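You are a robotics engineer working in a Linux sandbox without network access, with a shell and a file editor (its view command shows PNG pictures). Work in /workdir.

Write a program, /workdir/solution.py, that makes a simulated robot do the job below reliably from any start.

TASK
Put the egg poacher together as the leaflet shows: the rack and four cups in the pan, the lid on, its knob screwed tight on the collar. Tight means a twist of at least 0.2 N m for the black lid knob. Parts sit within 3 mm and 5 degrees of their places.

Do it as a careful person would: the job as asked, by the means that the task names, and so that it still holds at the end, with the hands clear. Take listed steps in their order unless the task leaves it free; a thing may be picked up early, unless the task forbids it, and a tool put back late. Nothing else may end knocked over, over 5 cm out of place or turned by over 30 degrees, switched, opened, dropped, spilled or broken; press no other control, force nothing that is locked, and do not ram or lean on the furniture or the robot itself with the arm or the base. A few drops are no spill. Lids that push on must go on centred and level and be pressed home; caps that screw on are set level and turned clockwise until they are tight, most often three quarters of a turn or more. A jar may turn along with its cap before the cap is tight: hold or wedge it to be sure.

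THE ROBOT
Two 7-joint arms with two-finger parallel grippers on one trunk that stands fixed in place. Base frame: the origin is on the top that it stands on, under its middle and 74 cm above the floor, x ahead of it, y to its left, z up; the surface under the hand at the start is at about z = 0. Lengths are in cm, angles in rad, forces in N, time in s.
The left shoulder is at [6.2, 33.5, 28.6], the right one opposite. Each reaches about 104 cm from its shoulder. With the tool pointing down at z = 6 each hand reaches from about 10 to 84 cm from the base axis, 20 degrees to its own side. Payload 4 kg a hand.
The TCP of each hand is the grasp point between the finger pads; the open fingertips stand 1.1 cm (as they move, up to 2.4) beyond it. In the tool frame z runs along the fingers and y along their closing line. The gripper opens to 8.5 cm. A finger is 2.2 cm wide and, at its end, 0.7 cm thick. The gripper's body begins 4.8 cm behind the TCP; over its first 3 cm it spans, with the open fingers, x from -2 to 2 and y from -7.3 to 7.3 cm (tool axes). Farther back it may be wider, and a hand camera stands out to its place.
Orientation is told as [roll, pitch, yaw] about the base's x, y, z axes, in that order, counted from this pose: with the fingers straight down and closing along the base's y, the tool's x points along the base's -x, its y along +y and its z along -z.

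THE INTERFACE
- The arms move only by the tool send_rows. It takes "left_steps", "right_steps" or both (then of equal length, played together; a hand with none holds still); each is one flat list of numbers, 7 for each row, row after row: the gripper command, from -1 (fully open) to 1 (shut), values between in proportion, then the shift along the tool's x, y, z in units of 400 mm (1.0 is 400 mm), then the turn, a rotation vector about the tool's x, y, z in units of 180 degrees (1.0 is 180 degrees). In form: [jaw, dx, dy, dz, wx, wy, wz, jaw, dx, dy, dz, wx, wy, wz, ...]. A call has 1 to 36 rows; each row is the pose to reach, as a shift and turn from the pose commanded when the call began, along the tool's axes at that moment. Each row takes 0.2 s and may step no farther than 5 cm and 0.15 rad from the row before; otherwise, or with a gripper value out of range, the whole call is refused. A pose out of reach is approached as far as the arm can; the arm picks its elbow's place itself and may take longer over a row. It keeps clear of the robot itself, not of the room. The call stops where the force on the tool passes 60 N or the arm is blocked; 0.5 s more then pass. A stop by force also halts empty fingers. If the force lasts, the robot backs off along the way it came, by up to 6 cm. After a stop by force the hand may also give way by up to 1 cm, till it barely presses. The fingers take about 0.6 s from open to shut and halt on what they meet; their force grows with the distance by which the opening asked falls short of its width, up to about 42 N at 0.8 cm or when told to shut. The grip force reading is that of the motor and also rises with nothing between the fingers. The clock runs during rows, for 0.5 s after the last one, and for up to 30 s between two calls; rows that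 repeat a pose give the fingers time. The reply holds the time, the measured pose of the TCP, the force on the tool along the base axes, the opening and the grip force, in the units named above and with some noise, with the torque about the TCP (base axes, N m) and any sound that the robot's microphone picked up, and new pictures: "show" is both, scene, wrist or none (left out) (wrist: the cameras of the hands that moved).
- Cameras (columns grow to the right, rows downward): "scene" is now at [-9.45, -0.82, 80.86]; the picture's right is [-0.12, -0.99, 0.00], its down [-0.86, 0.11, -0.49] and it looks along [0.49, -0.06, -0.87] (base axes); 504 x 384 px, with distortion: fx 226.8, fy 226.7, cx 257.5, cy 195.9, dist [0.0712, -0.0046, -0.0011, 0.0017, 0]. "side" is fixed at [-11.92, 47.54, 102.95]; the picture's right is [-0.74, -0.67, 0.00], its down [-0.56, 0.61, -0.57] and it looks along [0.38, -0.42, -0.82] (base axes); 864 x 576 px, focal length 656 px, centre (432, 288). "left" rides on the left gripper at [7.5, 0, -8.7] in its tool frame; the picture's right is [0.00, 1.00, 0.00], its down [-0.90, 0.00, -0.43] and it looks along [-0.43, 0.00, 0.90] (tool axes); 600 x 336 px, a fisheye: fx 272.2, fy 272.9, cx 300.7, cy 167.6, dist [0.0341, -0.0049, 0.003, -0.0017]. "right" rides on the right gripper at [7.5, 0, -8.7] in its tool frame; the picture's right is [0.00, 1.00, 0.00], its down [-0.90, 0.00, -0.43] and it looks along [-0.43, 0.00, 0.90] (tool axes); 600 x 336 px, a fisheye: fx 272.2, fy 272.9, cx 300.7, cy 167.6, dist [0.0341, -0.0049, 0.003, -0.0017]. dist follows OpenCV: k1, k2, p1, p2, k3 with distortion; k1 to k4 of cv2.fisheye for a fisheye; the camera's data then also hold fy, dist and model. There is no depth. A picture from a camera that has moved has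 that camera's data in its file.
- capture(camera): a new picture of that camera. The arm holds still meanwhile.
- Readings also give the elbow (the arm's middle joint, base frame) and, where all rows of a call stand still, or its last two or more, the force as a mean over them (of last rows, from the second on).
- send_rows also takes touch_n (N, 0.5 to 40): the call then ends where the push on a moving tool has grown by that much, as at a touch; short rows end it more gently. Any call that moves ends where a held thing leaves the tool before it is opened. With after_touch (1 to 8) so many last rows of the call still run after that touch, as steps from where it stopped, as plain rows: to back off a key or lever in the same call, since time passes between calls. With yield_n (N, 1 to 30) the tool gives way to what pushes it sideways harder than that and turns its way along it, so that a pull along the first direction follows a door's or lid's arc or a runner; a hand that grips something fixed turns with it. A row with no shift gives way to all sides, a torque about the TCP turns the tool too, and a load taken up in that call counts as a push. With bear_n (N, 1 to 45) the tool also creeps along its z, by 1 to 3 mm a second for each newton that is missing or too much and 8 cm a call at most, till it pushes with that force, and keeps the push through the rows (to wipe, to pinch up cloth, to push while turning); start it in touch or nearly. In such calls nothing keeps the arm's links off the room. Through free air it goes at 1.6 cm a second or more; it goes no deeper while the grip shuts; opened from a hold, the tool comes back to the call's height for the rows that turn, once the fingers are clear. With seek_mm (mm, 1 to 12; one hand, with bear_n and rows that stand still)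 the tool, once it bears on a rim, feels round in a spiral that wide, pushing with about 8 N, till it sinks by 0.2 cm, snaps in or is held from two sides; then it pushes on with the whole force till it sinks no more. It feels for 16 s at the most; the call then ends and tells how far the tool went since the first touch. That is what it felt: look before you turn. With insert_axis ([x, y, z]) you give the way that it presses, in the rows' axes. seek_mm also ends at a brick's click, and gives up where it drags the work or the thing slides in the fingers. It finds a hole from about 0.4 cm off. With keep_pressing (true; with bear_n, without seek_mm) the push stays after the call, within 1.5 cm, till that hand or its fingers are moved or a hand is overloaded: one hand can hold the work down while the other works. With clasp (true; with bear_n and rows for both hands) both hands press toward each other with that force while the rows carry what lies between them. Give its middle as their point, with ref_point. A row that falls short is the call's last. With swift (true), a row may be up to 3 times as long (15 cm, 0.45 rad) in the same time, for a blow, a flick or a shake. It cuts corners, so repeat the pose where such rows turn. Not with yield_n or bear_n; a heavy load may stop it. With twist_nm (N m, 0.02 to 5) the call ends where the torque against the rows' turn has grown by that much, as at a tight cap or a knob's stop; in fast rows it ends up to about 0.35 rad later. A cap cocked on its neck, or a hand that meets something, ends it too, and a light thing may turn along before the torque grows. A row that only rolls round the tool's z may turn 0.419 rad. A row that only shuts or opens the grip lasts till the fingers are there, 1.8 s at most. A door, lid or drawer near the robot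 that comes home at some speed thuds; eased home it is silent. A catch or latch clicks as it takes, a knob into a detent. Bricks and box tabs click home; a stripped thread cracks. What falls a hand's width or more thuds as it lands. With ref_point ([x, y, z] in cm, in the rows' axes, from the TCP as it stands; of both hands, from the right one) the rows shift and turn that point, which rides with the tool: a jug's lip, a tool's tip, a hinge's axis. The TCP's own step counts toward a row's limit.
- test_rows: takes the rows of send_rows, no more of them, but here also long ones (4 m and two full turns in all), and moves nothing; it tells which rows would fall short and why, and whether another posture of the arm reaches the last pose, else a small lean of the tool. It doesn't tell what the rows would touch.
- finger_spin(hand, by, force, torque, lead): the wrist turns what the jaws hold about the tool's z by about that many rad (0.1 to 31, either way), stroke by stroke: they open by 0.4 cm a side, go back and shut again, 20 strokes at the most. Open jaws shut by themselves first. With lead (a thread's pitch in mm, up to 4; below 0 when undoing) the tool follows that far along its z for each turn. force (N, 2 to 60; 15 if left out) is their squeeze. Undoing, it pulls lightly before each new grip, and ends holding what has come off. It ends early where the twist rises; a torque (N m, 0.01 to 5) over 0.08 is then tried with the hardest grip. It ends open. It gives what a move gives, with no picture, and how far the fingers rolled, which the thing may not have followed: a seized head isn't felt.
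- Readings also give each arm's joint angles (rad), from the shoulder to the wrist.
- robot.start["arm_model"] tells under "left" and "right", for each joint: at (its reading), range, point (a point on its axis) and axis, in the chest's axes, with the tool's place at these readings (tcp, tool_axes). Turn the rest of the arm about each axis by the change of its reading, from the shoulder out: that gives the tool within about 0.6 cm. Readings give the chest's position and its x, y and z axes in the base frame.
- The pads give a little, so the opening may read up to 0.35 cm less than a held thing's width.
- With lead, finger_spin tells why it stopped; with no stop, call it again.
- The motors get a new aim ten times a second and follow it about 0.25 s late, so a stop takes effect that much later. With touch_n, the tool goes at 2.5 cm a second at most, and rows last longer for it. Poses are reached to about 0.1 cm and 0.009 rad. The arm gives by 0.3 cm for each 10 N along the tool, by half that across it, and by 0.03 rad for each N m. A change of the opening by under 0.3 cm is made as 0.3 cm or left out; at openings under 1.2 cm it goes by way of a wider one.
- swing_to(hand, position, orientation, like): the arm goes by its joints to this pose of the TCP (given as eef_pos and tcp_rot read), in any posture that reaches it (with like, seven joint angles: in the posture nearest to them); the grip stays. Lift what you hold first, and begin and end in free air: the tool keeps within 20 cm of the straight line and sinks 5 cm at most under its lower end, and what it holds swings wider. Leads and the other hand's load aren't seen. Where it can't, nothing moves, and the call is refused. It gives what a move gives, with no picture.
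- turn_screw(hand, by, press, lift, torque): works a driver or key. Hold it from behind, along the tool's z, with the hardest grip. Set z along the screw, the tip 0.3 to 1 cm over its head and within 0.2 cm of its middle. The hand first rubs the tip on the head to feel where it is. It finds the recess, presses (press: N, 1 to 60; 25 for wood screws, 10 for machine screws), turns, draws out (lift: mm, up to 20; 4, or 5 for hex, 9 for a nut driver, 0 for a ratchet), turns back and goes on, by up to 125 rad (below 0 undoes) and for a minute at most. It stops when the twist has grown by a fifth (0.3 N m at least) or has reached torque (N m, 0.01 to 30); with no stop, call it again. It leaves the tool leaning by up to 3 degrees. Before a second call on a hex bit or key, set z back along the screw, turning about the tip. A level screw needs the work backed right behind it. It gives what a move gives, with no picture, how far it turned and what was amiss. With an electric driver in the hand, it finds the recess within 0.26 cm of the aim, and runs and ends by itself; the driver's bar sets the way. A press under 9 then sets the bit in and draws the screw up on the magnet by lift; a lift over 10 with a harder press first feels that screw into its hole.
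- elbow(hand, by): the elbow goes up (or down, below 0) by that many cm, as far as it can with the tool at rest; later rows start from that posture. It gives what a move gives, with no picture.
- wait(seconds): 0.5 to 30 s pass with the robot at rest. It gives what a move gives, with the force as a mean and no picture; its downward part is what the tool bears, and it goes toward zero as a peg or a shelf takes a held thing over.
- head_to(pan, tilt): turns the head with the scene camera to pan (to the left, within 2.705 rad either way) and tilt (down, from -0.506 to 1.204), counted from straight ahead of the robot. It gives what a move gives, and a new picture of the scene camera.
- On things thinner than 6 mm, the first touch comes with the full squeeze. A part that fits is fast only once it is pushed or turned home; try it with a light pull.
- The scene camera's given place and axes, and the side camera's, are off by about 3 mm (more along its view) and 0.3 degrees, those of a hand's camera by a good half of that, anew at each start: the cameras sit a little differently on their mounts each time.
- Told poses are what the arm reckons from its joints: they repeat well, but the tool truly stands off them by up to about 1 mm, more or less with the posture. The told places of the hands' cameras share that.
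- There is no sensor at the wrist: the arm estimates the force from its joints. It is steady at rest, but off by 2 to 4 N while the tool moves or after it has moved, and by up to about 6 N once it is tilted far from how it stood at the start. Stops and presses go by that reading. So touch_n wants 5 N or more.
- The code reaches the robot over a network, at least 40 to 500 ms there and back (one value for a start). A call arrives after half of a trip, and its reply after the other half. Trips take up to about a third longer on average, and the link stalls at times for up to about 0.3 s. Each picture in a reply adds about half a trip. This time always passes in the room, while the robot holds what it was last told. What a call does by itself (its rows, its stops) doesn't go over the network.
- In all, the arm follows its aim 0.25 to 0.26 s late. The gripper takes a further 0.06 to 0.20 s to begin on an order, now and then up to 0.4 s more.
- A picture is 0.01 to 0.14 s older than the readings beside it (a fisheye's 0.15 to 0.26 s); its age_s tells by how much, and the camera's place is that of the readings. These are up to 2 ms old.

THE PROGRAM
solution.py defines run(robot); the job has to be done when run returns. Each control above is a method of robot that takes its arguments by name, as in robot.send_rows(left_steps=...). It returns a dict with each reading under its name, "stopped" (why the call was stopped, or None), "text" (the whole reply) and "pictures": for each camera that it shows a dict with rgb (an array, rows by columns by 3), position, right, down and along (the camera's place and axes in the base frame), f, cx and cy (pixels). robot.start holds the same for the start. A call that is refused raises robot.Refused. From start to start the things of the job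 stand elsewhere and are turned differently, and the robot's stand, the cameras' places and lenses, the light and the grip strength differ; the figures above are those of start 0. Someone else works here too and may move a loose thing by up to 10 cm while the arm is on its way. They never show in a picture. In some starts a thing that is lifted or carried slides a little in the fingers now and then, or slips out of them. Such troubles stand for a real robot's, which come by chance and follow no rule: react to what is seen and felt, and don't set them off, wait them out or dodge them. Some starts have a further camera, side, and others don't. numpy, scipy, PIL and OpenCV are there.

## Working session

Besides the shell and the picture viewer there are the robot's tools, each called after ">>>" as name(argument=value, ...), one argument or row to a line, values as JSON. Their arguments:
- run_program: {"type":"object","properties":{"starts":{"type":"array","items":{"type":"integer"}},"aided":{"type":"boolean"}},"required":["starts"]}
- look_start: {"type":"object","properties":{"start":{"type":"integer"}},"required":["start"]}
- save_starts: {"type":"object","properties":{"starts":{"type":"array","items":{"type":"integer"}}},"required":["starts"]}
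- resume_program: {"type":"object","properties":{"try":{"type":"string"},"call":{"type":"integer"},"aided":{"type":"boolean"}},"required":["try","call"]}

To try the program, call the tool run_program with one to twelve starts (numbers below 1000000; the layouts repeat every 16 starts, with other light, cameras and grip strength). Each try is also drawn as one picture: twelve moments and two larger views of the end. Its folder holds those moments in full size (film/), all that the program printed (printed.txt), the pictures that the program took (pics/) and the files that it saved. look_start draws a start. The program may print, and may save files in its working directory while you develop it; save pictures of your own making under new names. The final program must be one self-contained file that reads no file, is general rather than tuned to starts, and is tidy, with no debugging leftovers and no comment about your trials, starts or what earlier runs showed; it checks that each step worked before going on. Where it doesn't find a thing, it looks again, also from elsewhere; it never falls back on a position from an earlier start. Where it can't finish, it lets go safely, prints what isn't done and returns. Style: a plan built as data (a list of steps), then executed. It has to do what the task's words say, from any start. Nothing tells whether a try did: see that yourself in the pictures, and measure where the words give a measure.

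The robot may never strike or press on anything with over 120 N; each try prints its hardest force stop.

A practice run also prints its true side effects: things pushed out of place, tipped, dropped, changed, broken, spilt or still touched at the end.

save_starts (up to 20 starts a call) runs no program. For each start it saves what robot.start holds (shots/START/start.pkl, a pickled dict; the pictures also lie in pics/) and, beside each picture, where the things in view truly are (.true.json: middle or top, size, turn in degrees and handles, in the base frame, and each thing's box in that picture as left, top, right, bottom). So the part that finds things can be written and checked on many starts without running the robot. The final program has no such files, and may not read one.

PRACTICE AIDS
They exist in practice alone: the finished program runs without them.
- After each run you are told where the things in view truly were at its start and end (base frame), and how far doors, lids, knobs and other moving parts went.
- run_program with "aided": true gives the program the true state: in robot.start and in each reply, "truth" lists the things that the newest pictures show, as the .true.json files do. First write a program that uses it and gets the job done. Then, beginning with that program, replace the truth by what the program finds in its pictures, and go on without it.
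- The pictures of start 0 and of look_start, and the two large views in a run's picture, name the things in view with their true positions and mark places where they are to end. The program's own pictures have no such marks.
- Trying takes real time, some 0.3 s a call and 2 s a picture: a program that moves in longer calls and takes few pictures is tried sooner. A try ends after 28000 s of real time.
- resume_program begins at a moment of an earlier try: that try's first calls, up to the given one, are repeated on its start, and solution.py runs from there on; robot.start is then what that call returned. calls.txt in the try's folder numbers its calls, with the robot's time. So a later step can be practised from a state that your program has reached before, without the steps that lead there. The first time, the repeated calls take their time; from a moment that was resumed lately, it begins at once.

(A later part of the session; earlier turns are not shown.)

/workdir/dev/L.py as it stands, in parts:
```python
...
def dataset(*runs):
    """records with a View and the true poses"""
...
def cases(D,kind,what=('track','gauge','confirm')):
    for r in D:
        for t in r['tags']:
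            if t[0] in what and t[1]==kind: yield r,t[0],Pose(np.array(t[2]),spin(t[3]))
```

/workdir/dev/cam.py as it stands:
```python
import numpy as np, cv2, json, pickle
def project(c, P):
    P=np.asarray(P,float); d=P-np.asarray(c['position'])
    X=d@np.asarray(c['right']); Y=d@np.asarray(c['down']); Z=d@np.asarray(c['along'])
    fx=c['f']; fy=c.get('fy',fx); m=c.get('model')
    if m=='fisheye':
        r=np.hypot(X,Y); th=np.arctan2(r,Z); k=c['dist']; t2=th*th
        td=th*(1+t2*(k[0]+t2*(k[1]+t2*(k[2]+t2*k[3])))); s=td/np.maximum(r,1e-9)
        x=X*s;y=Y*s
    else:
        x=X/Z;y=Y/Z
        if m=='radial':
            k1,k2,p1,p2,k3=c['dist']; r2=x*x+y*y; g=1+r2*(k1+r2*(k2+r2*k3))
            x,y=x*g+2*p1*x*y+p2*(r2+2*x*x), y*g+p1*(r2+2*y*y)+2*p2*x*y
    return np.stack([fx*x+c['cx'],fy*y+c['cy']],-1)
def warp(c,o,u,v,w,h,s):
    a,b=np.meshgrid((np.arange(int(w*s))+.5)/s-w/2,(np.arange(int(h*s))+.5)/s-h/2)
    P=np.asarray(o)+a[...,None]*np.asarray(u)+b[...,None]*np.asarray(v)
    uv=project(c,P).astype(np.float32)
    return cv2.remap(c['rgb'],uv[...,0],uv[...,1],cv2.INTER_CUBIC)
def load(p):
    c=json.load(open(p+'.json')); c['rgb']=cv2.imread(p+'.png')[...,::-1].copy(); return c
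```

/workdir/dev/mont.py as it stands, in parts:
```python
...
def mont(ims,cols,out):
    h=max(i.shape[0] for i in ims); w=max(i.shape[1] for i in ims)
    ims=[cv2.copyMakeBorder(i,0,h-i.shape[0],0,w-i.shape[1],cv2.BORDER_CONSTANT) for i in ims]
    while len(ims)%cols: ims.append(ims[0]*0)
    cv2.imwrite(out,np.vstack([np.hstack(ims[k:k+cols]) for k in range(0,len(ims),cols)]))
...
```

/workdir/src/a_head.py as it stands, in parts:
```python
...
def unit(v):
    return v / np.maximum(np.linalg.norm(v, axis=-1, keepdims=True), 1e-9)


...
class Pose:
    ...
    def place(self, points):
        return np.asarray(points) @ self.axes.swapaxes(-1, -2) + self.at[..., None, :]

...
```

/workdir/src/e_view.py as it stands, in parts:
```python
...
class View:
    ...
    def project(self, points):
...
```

```bash
cd /workdir && cat build.sh dev/L.py dev/w_log.py dev/w_truth.py dev/fake.py dev/t5.py; nproc; free -g; ls shots/0 shots/0/pics; cat shots/0/pics/*scene.true.json | head -c 3000
```

```text
#!/bin/sh
# usage: build.sh [extra files appended]
cd /workdir; cat src/[a-z]_*.py "$@" > solution.py; python3 -c "import ast;ast.parse(open('solution.py').read())"; wc -l solution.py
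import glob,json,pickle,sys,time
sys.path.insert(0,'/workdir/dev')
exec(''.join(open(f).read() for f in sorted(glob.glob('/workdir/src/[a-z]_*.py'))))
from cam import load
from mont import mont
np.set_printoptions(precision=2,suppress=True,linewidth=160)
def start(s): return pickle.load(open(f'/workdir/shots/{s}/start.pkl','rb'))
def truth(s):
    T={}
    for f in glob.glob(f'/workdir/shots/{s}/pics/*.true.json'):
        for t in json.load(open(f))['things']: T[(t['name'],tuple(t['centre']))]=t
    return [dict(t,kind=t['name'].split()[-1]) for t in T.values() if 'poach' in t['name'] or ' lid ' in t['name']]
def arms(st):
    chest=Pose(np.array(st['chest position']),np.array(st['chest axes']).T)
    return {h:Arm(st['arm_model'][h],chest) for h in SIDES}
def records(run):
    R=pickle.load(open(f'/workdir/runs/{run}/rec.pkl','rb'))
    for r in R: r['pic']['rgb']=cv2.imdecode(r['pic']['rgb'],1); r['run']=run
    return R
def tool_of(st,h): return Pose(np.array(st[h+'_eef_pos']),Rotation.from_euler('xyz',st[h+'_tcp_rot']).as_matrix()@TOOL_DOWN)
def overlay(view,outline,pose,scale=3,size=None,through=False,gamma=1):
    t=Trace.of(view,outline,pose,2,through); px=view.project(t.points); o,f=t.offsets(2) if len(px) else ([],[])
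    im=np.ascontiguousarray(np.asarray(view.camera['rgb'])[...,::-1])
    if gamma!=1: im=(255*(im/255.)**gamma).astype('uint8')
    if not len(px): px=view.project(pose.at[None]); o=[]
    lo,hi=px.min(0)-10,px.max(0)+10
    if size: scale=size/max(hi-lo); c=(lo+hi)/2; lo=c-size/scale/2; hi=c+size/scale/2
    M=np.array([[scale,0,-lo[0]*scale],[0,scale,-lo[1]*scale]]); im=cv2.warpAffine(im,M,tuple(np.round((hi-lo)*scale).astype(int).tolist()),flags=cv2.INTER_CUBIC)
    for p,oo,ff in zip(px,o,f): cv2.circle(im,tuple(np.round((p-lo)*scale*16).astype(int).tolist()),20,(0,255,0) if ff and abs(oo)<1.2 else (0,0,255),-1,cv2.LINE_AA,4)
    return im
def dataset(*runs):
    """records with a View and the true poses"""
    out=[]
    for run in runs:
        R=records(run); A=arms(R[0]['state'])
        mount={r['cam']:camera_mount(View(r['pic'],NOTHING),r['state'][r['cam']+'_gripper_width']) for r in R[:4] if r['cam'] in SIDES}
        for r in R[4:]:
            st=r['state']; B=[MAST]
            for h in SIDES: B+=[A[h].base,*(b[0] for b in A[h].balls(np.array([st[h+'_joint angles']]),hand_balls(st[h+'_gripper_width'])))]
            v=r['view']=View(r['pic'],np.vstack(B),mount.get(r['cam']) or Pose(np.zeros(3)))
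            r['true']=[(t['name'].split()[-1],t) for t in r['truth'] or () if t['name'].split()[-1] in KINDS and ('poach' in t['name'] or ' lid ' in t['name'])]
            if r['cam'] in r['loads']:
                k,at,ax=r['loads'][r['cam']]; v.held=Part(KINDS[k],tool_of(st,r['cam'])@Pose(at,ax).inverse())
            out.append(r)
    return out
def cases(D,kind,what=('track','gauge','confirm')):
    for r in D:
        for t in r['tags']:
            if t[0] in what and t[1]==kind: yield r,t[0],Pose(np.array(t[2]),spin(t[3]))


# ======== dev wrapper: logging
import pickle, time as _time
REC = []
LOG = open("log.txt", "w")
def log(*a):
    print(*a, file=LOG, flush=True)
np.set_printoptions(precision=2, suppress=True, linewidth=200)
_call = Rig.call
def call(self, control, **a):
    try:
        r = _call(self, control, **a)
    except Setback as e:
        log("REFUSED", control, str(e)[:300]); raise
    self.n = getattr(self, "n", 0) + 1
    side = a.get("hand") or next((k[:-6] for k in a if k.endswith("_steps")), None)
    if side:
        self.side = side
        g = {k: v for k, v in a.items() if k in ("touch_n", "twist_nm")}
        extra = np.abs(np.array(a["like"]) - r[side + "_joint angles"]).max().round(2) if "like" in a else len(a[side + "_steps"]) // 7
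        log(self.n, r["time_s"], control[:5], side[0], extra, g or "", r[side + "_eef_pos"], r[side + "_tcp_rot"], "w", r[side + "_gripper_width"], r[side + "_grasp_force"],
            "F", r[side + "_wrist_force"], "Mz", r[side + "_moment"][2], (r["stopped"] or "")[:90], {k: v for k, v in r.items() if "sound" in k or "hear" in k} or "")
    elif control == "wait" and getattr(self, "side", None) and getattr(self, "screwing", 0):
        log(self.n, "   rest Mz", r[self.side + "_moment"][2], "F", r["left_wrist_force"], r["right_wrist_force"])
    if control == "capture":
        self.truth = r.get("truth")
        self.keep(a["camera"], r["pictures"][a["camera"]])
    return r
def keep(self, cam, p):
    J = self.job
    REC.append(dict(n=getattr(self, "n", 0), cam=cam, pic={**p, "rgb": cv2.imencode(".png", np.asarray(p["rgb"]))[1]}, truth=self.truth, tags=[],
                    state={k: v for k, v in self.state.items() if k not in ("pictures", "text", "truth")},
                    loads={h.side: (h.load.part.kind.name, h.load.grasp.at, h.load.grasp.axes) for h in J.hands if h.load}))
Rig.call, Rig.keep = call, keep
_init = Job.__init__
def init(self, robot):
    _init(self, robot); self.rig.job = self; self.rig.truth = robot.start.get("truth")
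    for cam, p in robot.start["pictures"].items(): self.rig.keep(cam, p)
Job.__init__ = init
_carry = carry_out
def carry_out(job, step):
    log("=====", step.what, job.rig.state["time_s"])
    job.rig.screwing = "screw" in step.what
    return _carry(job, step)
_sinit = Setback.__init__
def sinit(self, *a):
    _sinit(self, *a); log("!!!!! SETBACK", *a)
Setback.__init__ = sinit
_run = run
def run(robot):
    t0 = _time.time()
    try:
        _run(robot)
    finally:
        pickle.dump(REC, open("rec.pkl", "wb")); print("real s", round(_time.time() - t0), "sim", REC[-1]["state"]["time_s"])
def true_of(rig, kind, near):
    T = [t for t in rig.truth or () if t["name"].split()[-1] == kind.name and ("poach" in t["name"] or " lid " in t["name"])]
    if not T: return None
    t = min(T, key=lambda t: apart(t["centre"], near.at))
    period = {"pan": np.pi, "rack": np.pi / 2, "cup": 2 * np.pi}.get(kind.name)
    yaw = near.yaw + (wrap(np.radians(t["yaw"]) - near.yaw, period) if period else 0)
    p = Pose(np.array([*t["centre"][:2], t["centre"][2] - kind.top / 2]), spin(yaw)); p.t = t
    return p


# ======== dev wrapper: truth in place of perception
def take_stock(self):
    lf = [t for t in self.rig.truth if "poacher leaflet" in t["name"]][0]["centre"]
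    self.room = Room(lf[1] - 60, lf[1] + 60, -8, lf[0] + 12, np.array([lf[0] - 9.65, lf[1], 0]))
def overview(self):
    self.rig.rest()
    for cam in ("scene", "left", "right", "side"):
        self.rig.picture(cam); REC[-1]["tags"].append(("overview",))
        for t in self.rig.truth:
            k = t["name"].split()[-1]
            if k in KINDS and ("poach" in t["name"] or " lid " in t["name"]) and not any(p.kind.name == k and apart(p.pose.at, t["centre"]) < 1 for p in self.parts):
                self.parts.append(Part(KINDS[k], Pose(np.array([*t["centre"][:2], 0.]), spin(np.radians(t["yaw"]))), k == "pan"))
def track(self, part, view):
    p = true_of(self.rig, part.kind, part.pose)
    if p is None: raise Setback(f"{part.kind.name} not in view")
    REC[-1]["tags"].append(("track", part.kind.name, p.at, p.yaw))
    d = apart(p.at, part.pose.at); log("   track", part.kind.name, p.t["centre"], p.t["yaw"], p.t["tilt"], "moved", d.round(2))
    if not part.placed: part.pose = p.level(p.at[2] if p.at[2] > .3 else 0)
    else: self.update(part, p.level(part.pose.at[2]))
    return d
def gauge(self, hand, view):
    part = hand.load.part; p = true_of(self.rig, part.kind, part.pose)
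    if p is None: log("   gauge: not in truth"); return
    REC[-1]["tags"].append(("gauge", part.kind.name, p.at, p.yaw))
    log("   gauge", part.kind.name, "true-believed", p.at - part.pose.at, round(np.degrees(wrap(p.yaw - part.pose.yaw)), 1), "tilt", p.t["tilt"])
    part.pose = Pose(p.at, spin(wrap(p.yaw - part.pose.yaw)) @ part.pose.axes); hand.load.grasp = part.pose.inverse() @ hand.pose
def confirm(self, hand, part, seat):
    view = self.view(hand); self.track(self.landmark(), view)
    p = true_of(self.rig, part.kind, part.pose)
    if p is None: return
    REC[-1]["tags"].append(("confirm", part.kind.name, p.at, p.yaw))
    log("   confirm", part.kind.name, p.at - part.pose.at, round(np.degrees(wrap(p.yaw - part.pose.yaw)), 1), "tilt", p.t["tilt"])
Job.take_stock, Job.overview, Job.track, Job.gauge, Job.confirm = take_stock, overview, track, gauge, confirm
"""kinematic stand-in for the robot, for testing the planning"""
from L import *
import L
class Fake:
    class Refused(Exception): pass
    def __init__(s,st):
        s.start=st; s.A=arms(st); s.q={h:np.array(st[h+'_joint angles']) for h in SIDES}; s.w={h:8.5 for h in SIDES}; s.t=0; s.n=0; s.want=None; s.log=[]; s.turn=0; s.M=0
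    def reply(s,stopped=None):
        r={'stopped':stopped,'pictures':{c:None for c in('left','right','scene')},'time_s':s.t}
        for h in SIDES:
            t=s.A[h].forward(s.q[h][None])[0][0]
            r.update({h+'_eef_pos':t.at,h+'_tcp_rot':Rotation.from_matrix(t.axes@TOOL_DOWN).as_euler('xyz'),h+'_joint angles':s.q[h],h+'_gripper_width':s.w[h],h+'_moment':[0,0,s.M]})
        return r
    def wait(s,seconds): s.t+=seconds+.3; return s.reply()
    def capture(s,camera): s.t+=.4; return s.reply()
    def swing_to(s,hand,position,orientation,like):
        d=np.abs(np.array(like)-s.q[hand]).max(); s.t+=d/.35+1; s.q[hand]=np.array(like); s.n+=1; s.log.append(f'{hand[0]}{d:.1f}'); return s.reply()
    def send_rows(s,touch_n=None,twist_nm=None,**k):
        (key,v),=k.items(); h=key.split('_')[0]; v=np.reshape(v,(-1,7)); assert len(v)<=36
        t=s.A[h].forward(s.q[h][None])[0][0]; stopped=None
        if touch_n and s.short: v[:,1:4]*=1-s.short/np.linalg.norm(v[-1,1:4]*40); stopped='touch'; s.short=0
        for r in v:
            g=t@Pose(r[1:4]*40,turn(r[4:]*np.pi)); s.q[h]=s.A[h].follow(s.q[h][None],g)[0][0]
        w=(1-v[-1,0])/2*8.5; s.w[h]=s.want if w in(0,6.5) or abs(w-6.5)<1e-6 else w; s.M=0
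        if twist_nm:
            s.turn+=v[-1,6]*np.pi
            if s.turn>25: stopped='twist'; s.M=.6
        s.t+=.2*len(v)+.8+(.5 if len(v)==1 else 0); return s.reply(stopped)
    short=0
def play(st,T,verbose=False):
    F=Fake(st)
    def take_stock(self):
        lf=[t for t in T if t['kind']=='leaflet'][0]['centre']
        self.room=Room(lf[1]-60,lf[1]+60,-8,lf[0]+12,np.array([lf[0]-9.65,lf[1],0]))
    def overview(self):
        self.parts=[Part(KINDS[t['kind']],Pose(np.array([*t['centre'][:2],0.]),spin(np.radians(t['yaw']))),t['kind']=='pan') for t in T if t['kind'] in KINDS]
    Job.take_stock=take_stock; Job.overview=overview; Job.track=lambda *a:0; Job.gauge=lambda *a:0; Job.confirm=lambda *a:0
    def take(self,part,grip,ways,grasps):
        F.want=grip.width; h=O['take'](self,part,grip,ways,grasps)
        F.log.append(f"[{part.kind.name}{'' if grip is part.kind.grip else '*'} {np.pi-h.pose.tilt:.2f}]"); return h
    def lower(self,hand,target): F.short=.7; return O['lower'](self,hand,target)
    def steady(self,helps): F.short=1; F.want=3.55; return O['steady'](self,helps)
    Job.take=take; Job.lower=lower; Job.steady=steady
    t0=time.time(); run(F); print(f'   sim {F.t:.0f}s cpu {time.time()-t0:.0f}s swings {F.n}',' '.join(l for l in F.log if verbose or l[0]=='['))
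O={k:getattr(Job,k) for k in('take','lower','steady')}
if __name__=='__main__':
    for s in map(int,sys.argv[1:]):
        print(s,end=' '); play(start(s),truth(s),len(sys.argv)<4)
from L import *
D=dataset('011_start0','011_start6')
for kinds,out in((('pan','rack','lid'),'m0'),(('cup','collar','knob'),'m1')):
  ims=[]
  for kind in kinds:
    C=list(cases(D,kind)); print(kind,len(C))
    for r,what,p in [C[i] for i in {'pan':(0,1,3,11),'rack':(0,2,3,4),'lid':(0,2,3,5),'cup':(0,1,3,4),'collar':(0,2,3,4),'knob':(0,1,3,4)}[kind]]:
        o=outlines()[kind]; f=fit(r['view'],o,p,[.3,.3,0,0,0,.02],through_load=what=='gauge')
        im=overlay(r['view'],o,f.pose,size=380,through=what=='gauge'); cv2.putText(im,f"{what} {f.support:.2f} {f.pose.at-p.at}",(3,14),0,.45,(255,0,255),1); ims.append(im)
  mont(ims,4,f'../{out}.png')
2
               total        used        free      shared  buff/cache   available
Mem:               3           0           3           0           0           3
Swap:              0           0           0
shots/0:
pics
start.pkl

shots/0/pics:
000_left.json
000_left.png
000_left.true.json
000_right.json
000_right.png
000_right.true.json
000_scene.json
000_scene.png
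000_scene.true.json
000_side.json
000_side.png
000_side.true.json
{"time_s": 0.0, "things": [{"name": "poacher pan", "centre": [38.8, -15.4, 2.8], "size": [27.9, 20.9, 5.6], "yaw": 89.0, "tilt": 0, "foot_top_z": [0.0, 5.6], "box": [245, 160, 314, 208]}, {"name": "poacher rack", "centre": [46.3, 29.9, 1.4], "size": [19.8, 19.8, 2.8], "yaw": 144.0, "tilt": 0, "foot_top_z": [0.0, 2.8], "box": [144, 165, 193, 205]}, {"name": "poaching cup", "centre": [39.5, 6.2, 2.3], "size": [7.0, 7.0, 4.6], "yaw": 22.0, "tilt": 0, "foot_top_z": [0.0, 4.6], "box": [217, 180, 235, 197]}, {"name": "poaching cup", "centre": [11.2, 9.3, 2.3], "size": [7.0, 7.0, 4.6], "yaw": 80.0, "tilt": 0, "foot_top_z": [0.0, 4.6], "box": [210, 250, 231, 272]}, {"name": "poaching cup", "centre": [18.5, 24.5, 2.3], "size": [7.0, 7.0, 4.6], "yaw": 46.0, "tilt": 0, "foot_top_z": [0.0, 4.6], "box": [166, 235, 187, 255]}, {"name": "poaching cup", "centre": [11.2, -17.4, 2.3], "size": [7.0, 7.0, 4.6], "yaw": 110.0, "tilt": 0, "foot_top_z": [0.0, 4.6], "box": [288, 241, 308, 261]}, {"name": "glass poacher lid", "centre": [52.2, -46.9, 3.3], "size": [20.8, 20.8, 6.5], "yaw": -74.0, "tilt": 0, "foot_top_z": [0.0, 6.5], "box": [320, 135, 369, 175]}, {"name": "steel lid collar", "centre": [16.5, -30.0, 0.5], "size": [4.2, 4.0, 0.9], "yaw": -70.0, "tilt": 0, "foot_top_z": [0.0, 0.9], "box": [321, 229, 334, 241]}, {"name": "black lid knob", "centre": [29.8, -38.3, 1.4], "size": [3.6, 3.6, 2.8], "yaw": 166.0, "tilt": 0, "foot_top_z": [0.0, 2.8], "box": [335, 194, 345, 204]}, {"name": "egg poacher leaflet", "centre": [65.6, -10.1, 13.3], "size": [42.0, 19.3, 26.5], "yaw": -88.0, "tilt": 0, "foot_top_z": [0.0, 26.5], "box": [200, 76, 311, 163]}]}
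```

```bash
cd /workdir/dev && cat mont.py && cat > t6.py <<'E'
from L import *
D=dataset('011_start0','011_start6')
ims=[np.ascontiguousarray(np.asarray(r['pic']['rgb'])[...,::-1]) for r in D if ('overview',) in r['tags']]
print([i.shape for i in ims])
mont([cv2.resize(i,(600,int(600*i.shape[0]/i.shape[1]))) for i in ims],3,'../m0.png')
for r in D: print(r['run'][-1],r['n'],r['cam'],[t[:2] for t in r['tags']],list(r['loads'].values())[0][0] if r['loads'] else '') if r['run'][-1]=='0' else 0
E
python3 t6.py
```

```text
import sys,cv2,numpy as np
def mont(ims,cols,out):
    h=max(i.shape[0] for i in ims); w=max(i.shape[1] for i in ims)
    ims=[cv2.copyMakeBorder(i,0,h-i.shape[0],0,w-i.shape[1],cv2.BORDER_CONSTANT) for i in ims]
    while len(ims)%cols: ims.append(ims[0]*0)
    cv2.imwrite(out,np.vstack([np.hstack(ims[k:k+cols]) for k in range(0,len(ims),cols)]))
def crop(f,box=None,s=1):
    i=cv2.imread(f)
    if box: i=i[box[1]:box[3],box[0]:box[2]]
    return cv2.resize(i,None,fx=s,fy=s,interpolation=cv2.INTER_CUBIC if s>1 else cv2.INTER_AREA)
if __name__=='__main__':
    d=sys.argv[1]; s=float(sys.argv[2]); cols=int(sys.argv[3])
    ims=[]
    for n in sys.argv[4:]:
        i=crop(f'{d}/pics/{n}.png',None,s); cv2.putText(i,n,(3,12),0,.45,(0,0,255),1); ims.append(i)
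    mont(ims,cols,'/workdir/m0.png')
[(384, 504, 3), (336, 600, 3), (336, 600, 3), (576, 864, 3), (384, 504, 3), (336, 600, 3), (336, 600, 3), (576, 864, 3)]
0 4 scene [('overview',)] 
0 5 left [('overview',)] 
0 6 right [('overview',)] 
0 7 side [('overview',)] 
0 11 right [('track', 'pan')] 
0 15 left [('track', 'rack')] 
0 20 left [('track', 'rack')] 
0 26 left [('gauge', 'rack')] rack
0 32 left [('gauge', 'rack'), ('track', 'pan')] rack
0 40 left [('track', 'pan'), ('confirm', 'rack')] 
0 43 left [('track', 'cup')] 
0 48 left [('track', 'cup')] 
0 54 left [('gauge', 'cup')] cup
0 59 left [('gauge', 'cup'), ('track', 'pan')] cup
0 67 left [('track', 'pan'), ('confirm', 'cup')] 
0 70 left [('track', 'cup')] 
0 75 left [('track', 'cup')] 
0 81 left [('gauge', 'cup')] cup
0 87 left [('gauge', 'cup'), ('track', 'pan')] cup
0 95 left [('track', 'pan'), ('confirm', 'cup')] 
0 98 left [('track', 'cup')] 
0 105 right [('track', 'cup')] 
0 111 right [('gauge', 'cup')] cup
0 116 right [('gauge', 'cup'), ('track', 'pan')] cup
0 124 right [('track', 'pan'), ('confirm', 'cup')] 
0 127 right [('track', 'cup')] 
0 132 right [('track', 'cup')] 
0 138 right [('gauge', 'cup')] cup
0 143 right [('gauge', 'cup'), ('track', 'pan')] cup
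0 151 right [('track', 'pan'), ('confirm', 'cup')] 
0 154 right [('track', 'lid')] 
0 159 right [('track', 'lid')] 
0 165 right [('gauge', 'lid')] lid
0 171 right [('gauge', 'lid'), ('track', 'pan')] lid
0 179 right [('track', 'lid'), ('confirm', 'lid')] 
0 184 left [('track', 'collar')] 
0 190 left [('track', 'collar')] 
0 196 left [('gauge', 'collar')] collar
0 201 left [('gauge', 'collar'), ('track', 'lid')] collar
0 209 left [('track', 'lid'), ('confirm', 'collar')] 
0 212 left [('track', 'knob')] 
0 218 left [('track', 'knob')] 
0 224 left [('gauge', 'knob')] knob
0 229 left [('gauge', 'knob'), ('track', 'lid')] knob
0 237 left [('track', 'lid'), ('confirm', 'knob')] 
0 247 right [('track', 'lid')] 
0 353 left [('track', 'lid')] 
0 363 right [('track', 'lid')] 
0 471 right [('track', 'lid')] 
0 483 right [('track', 'lid')] 
```

View /workdir/m0.png

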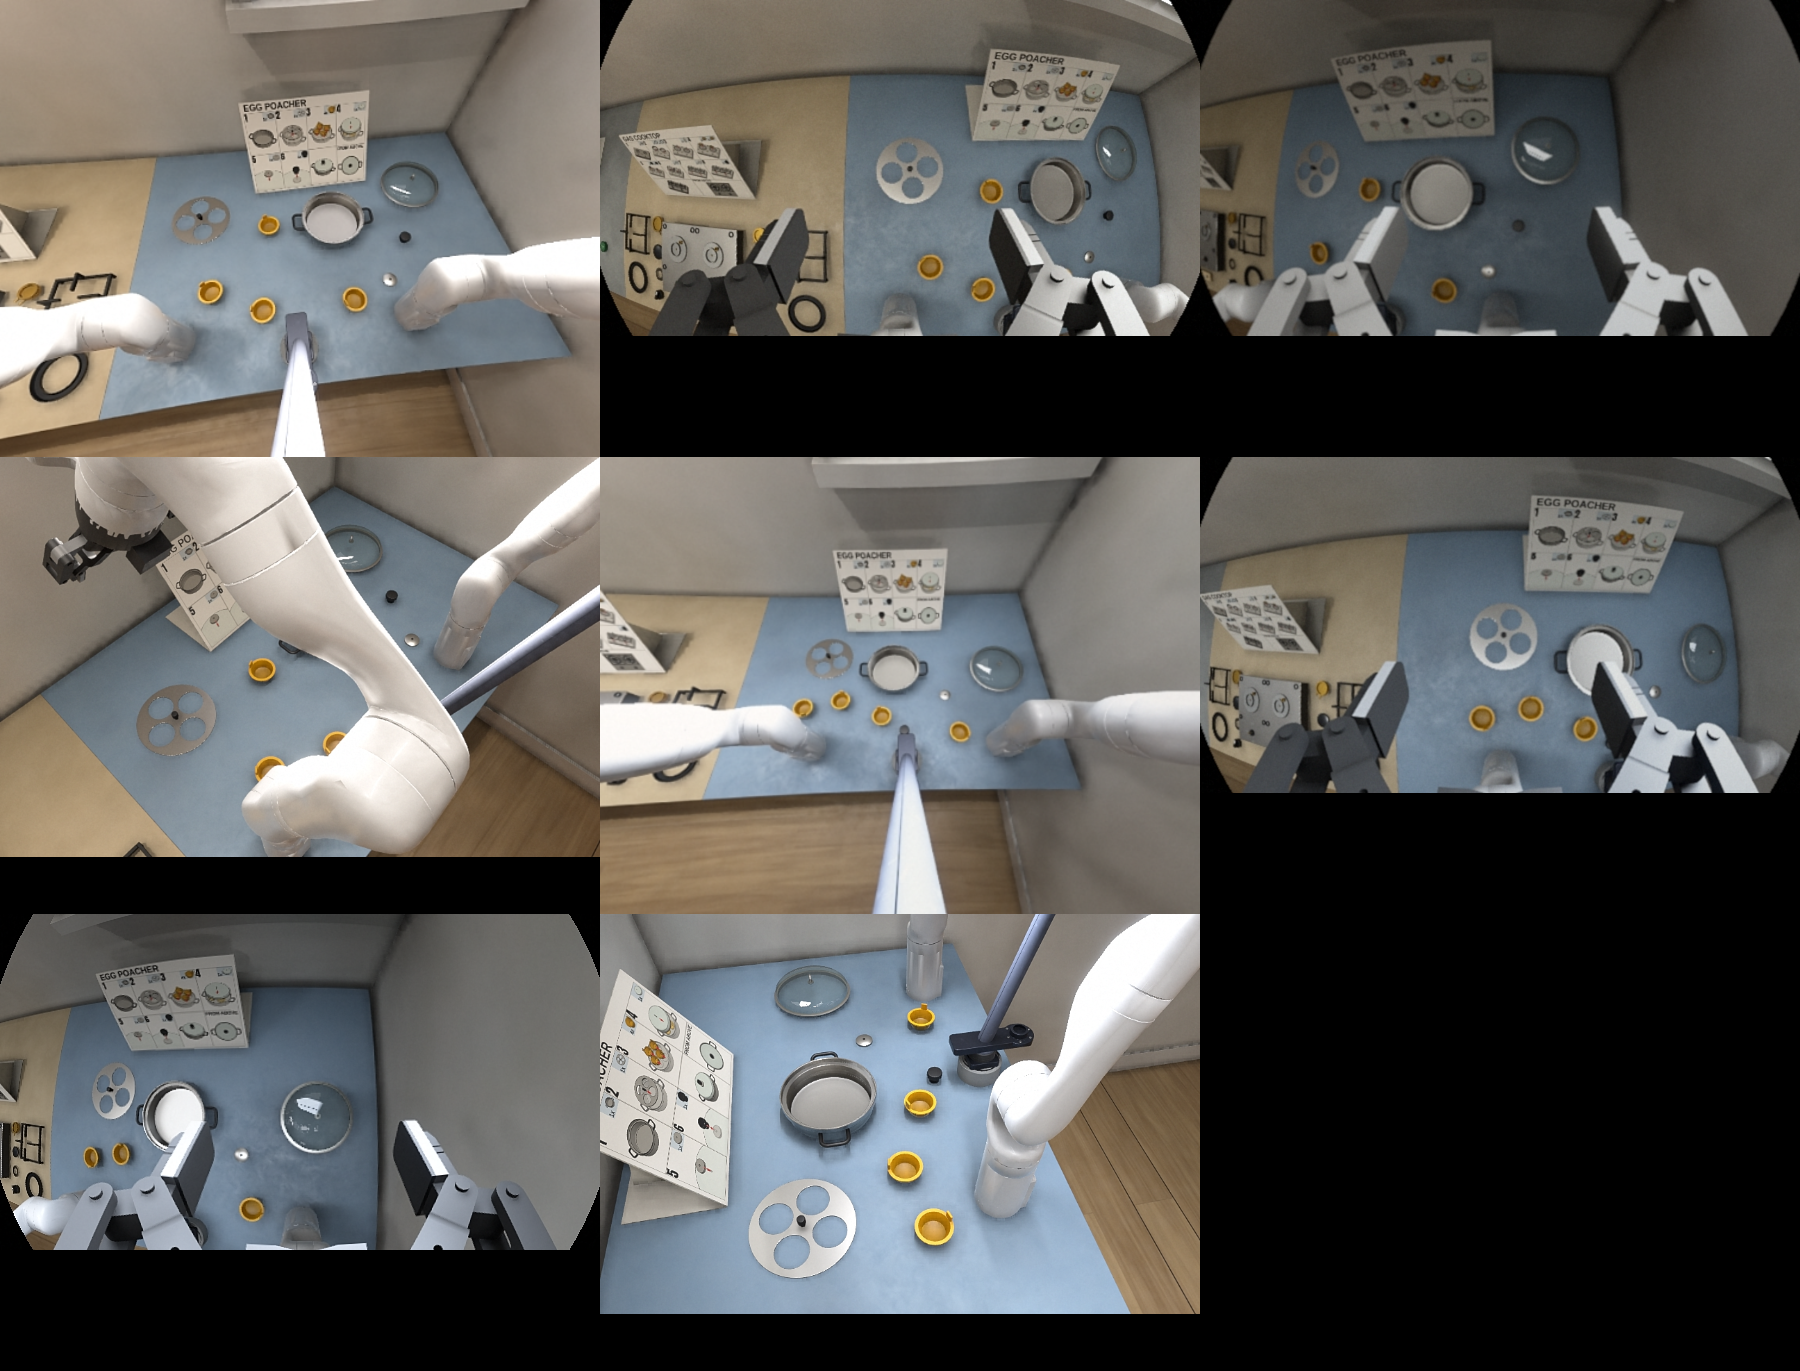

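```bash
cd /workdir/dev && cat > t7.py <<'E'
from L import *
D=dataset('011_start0','011_start6')
S=[r for r in D if r['run'][-1]=='0' and r['n'] in (32,40,59,171,179,201,209,229,237)]
ims=[np.ascontiguousarray(np.asarray(r['pic']['rgb'])[...,::-1]) for r in S]
mont(ims,3,'../m0.png')
E
python3 t7.py
```

```text
(no output)
```

View /workdir/m0.png

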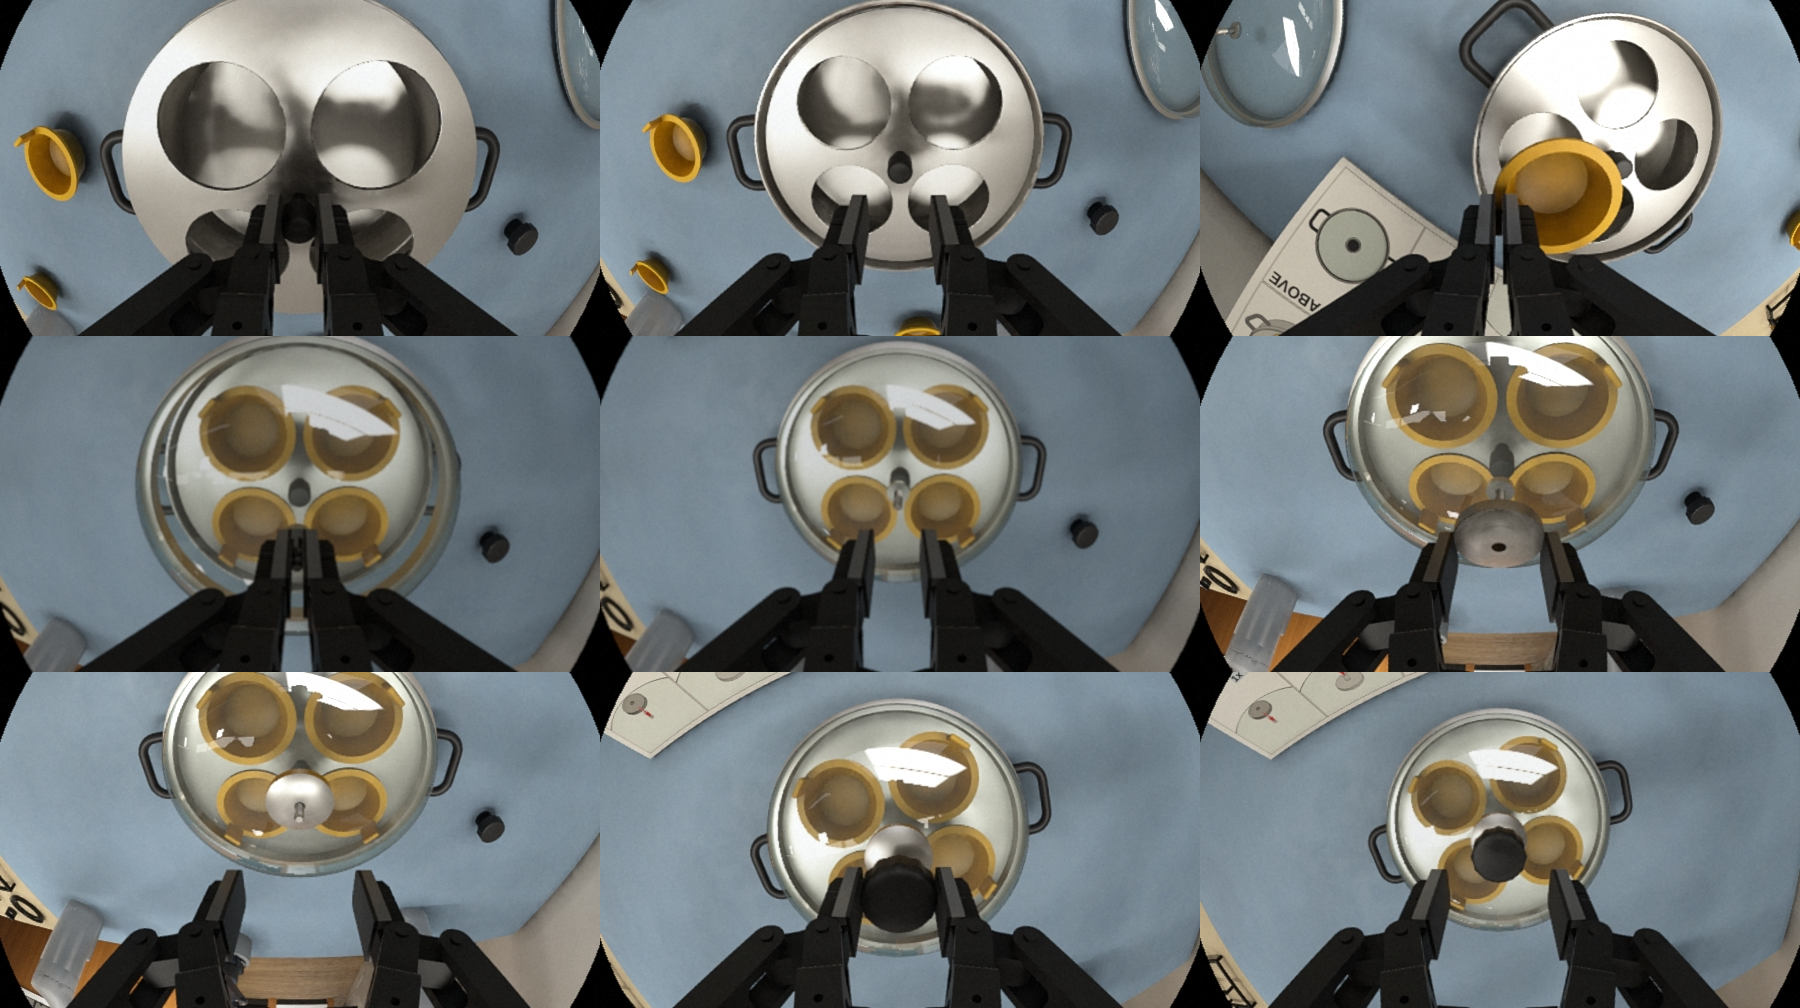

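```bash
cd /workdir/dev && cat > t8.py <<'E'
from L import *
D=dataset('011_start0','011_start6')
def crop(r,at,half,size=450):
    v=r['view']; c=v.project(np.array([at]))[0]; d=np.linalg.norm(at-v.eye.at); h=half/d*v.camera['f']; s=size/2/h
    im=np.ascontiguousarray(np.asarray(v.camera['rgb'])[...,::-1]); im=(255*(im/255.)**.7).astype('uint8')
    return cv2.warpAffine(im,np.array([[s,0,size/2-c[0]*s],[0,s,size/2-c[1]*s]]),(size,size),flags=cv2.INTER_CUBIC)
ims=[]
C=list(cases(D,'pan'))
for i in (0,3,4,12): r,w,p=C[i]; ims.append(crop(r,p.place([[12*(1 if i!=4 else -1),0,4.5]])[0],5))
C=list(cases(D,'lid'))
for i in (0,1,2,4): r,w,p=C[i]; ims.append(crop(r,p.at+[0,0,1],13))
for i in (0,1,5,8): 
    r,w,p=C[i]; e=r['view'].eye; ims.append(crop(r,p.at+[0,0,.8]+10*unit(e.axes[:,0]*[1,1,0]),3))
mont(ims,4,'../m0.png')
E
python3 t8.py
```

```text
(no output)
```

View /workdir/m0.png

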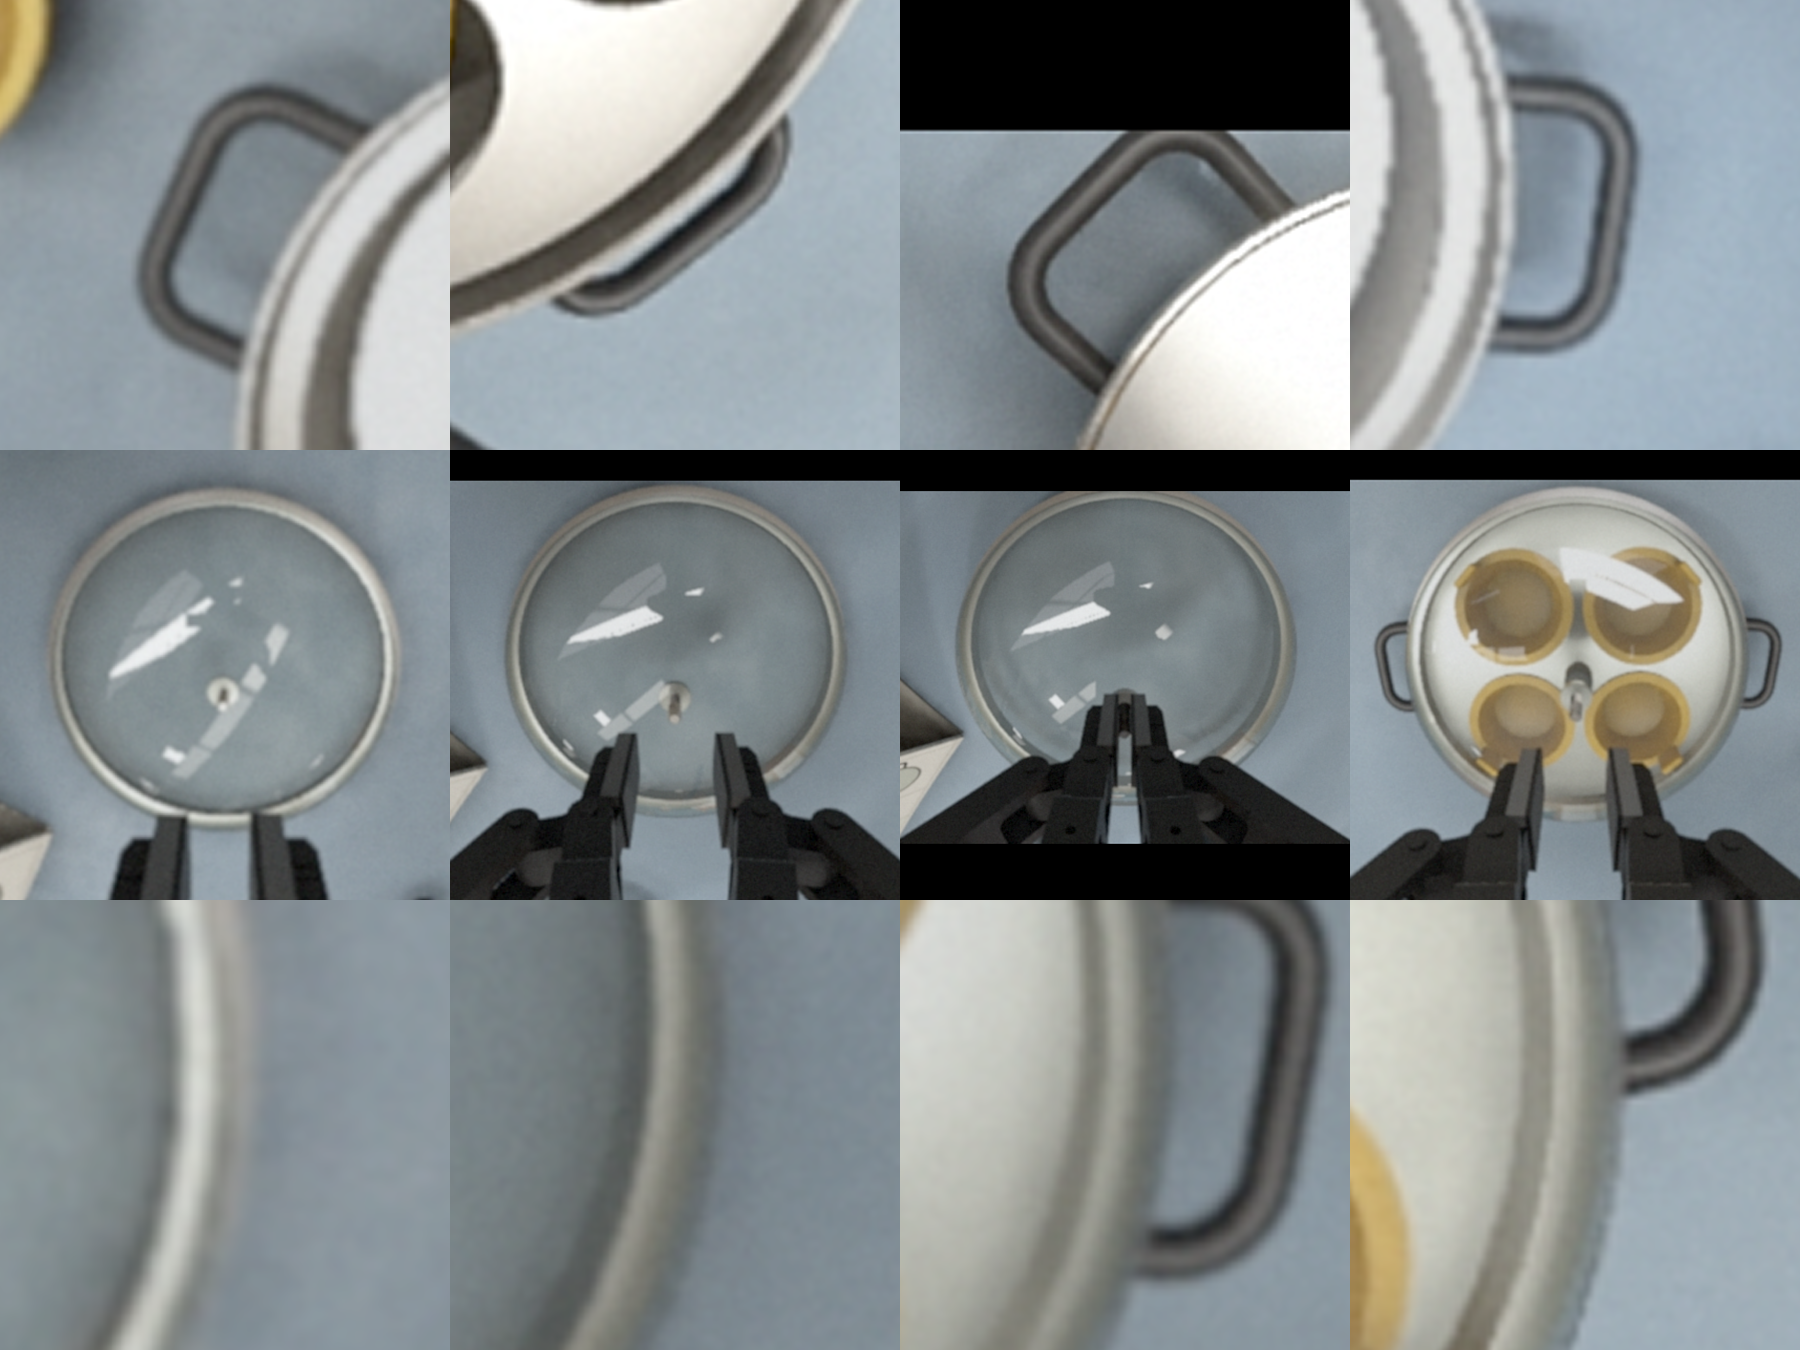

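```bash
cd /workdir/dev && cat >> L.py <<'E'
def crop(r,at,half,size=450,gamma=.7):
    v=r['view']; c=v.project(np.array([at]))[0]; d=np.linalg.norm(at-v.eye.at); h=half/d*v.camera['f']; s=size/2/h
    im=np.ascontiguousarray(np.asarray(v.camera['rgb'])[...,::-1]); im=(255*(im/255.)**gamma).astype('uint8')
    M=np.array([[s,0,size/2-c[0]*s],[0,s,size/2-c[1]*s]])
    return cv2.warpAffine(im,M,(size,size),flags=cv2.INTER_CUBIC),lambda P:np.round((v.project(np.array(P,float))*s+M[:,2])).astype(int)
E
cat > t8.py <<'E'
from L import *
D=dataset('011_start0','011_start6')
ims=[]
C=list(cases(D,'lid',('track','gauge')))
print([(r['run'][-1],r['n'],w) for r,w,p in C])
for r,w,p in C:
    if len(ims)<18 and r['n']<260:
        im,pr=crop(r,p.at+[0,0,5.2],2.5,300,1); cv2.putText(im,f"{r['run'][-1]} {r['n']} {w}",(3,14),0,.5,(255,0,255),1)
        for q in pr(p.at+np.array([[0,0,4.45],[0,0,6.5]])): cv2.circle(im,tuple(q.tolist()),2,(0,0,255),-1)
        ims.append(im)
mont(ims,6,'../m0.png')
E
python3 t8.py
```

```text
[('0', 154, 'track'), ('0', 159, 'track'), ('0', 165, 'gauge'), ('0', 171, 'gauge'), ('0', 179, 'track'), ('0', 201, 'track'), ('0', 209, 'track'), ('0', 229, 'track'), ('0', 237, 'track'), ('0', 247, 'track'), ('0', 353, 'track'), ('0', 363, 'track'), ('0', 471, 'track'), ('0', 483, 'track'), ('6', 216, 'track'), ('6', 221, 'track'), ('6', 227, 'gauge'), ('6', 237, 'track'), ('6', 242, 'track'), ('6', 248, 'gauge'), ('6', 253, 'gauge'), ('6', 261, 'track'), ('6', 283, 'track'), ('6', 291, 'track'), ('6', 333, 'track'), ('6', 341, 'track'), ('6', 352, 'track'), ('6', 458, 'track'), ('6', 469, 'track'), ('6', 576, 'track'), ('6', 586, 'track')]
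```

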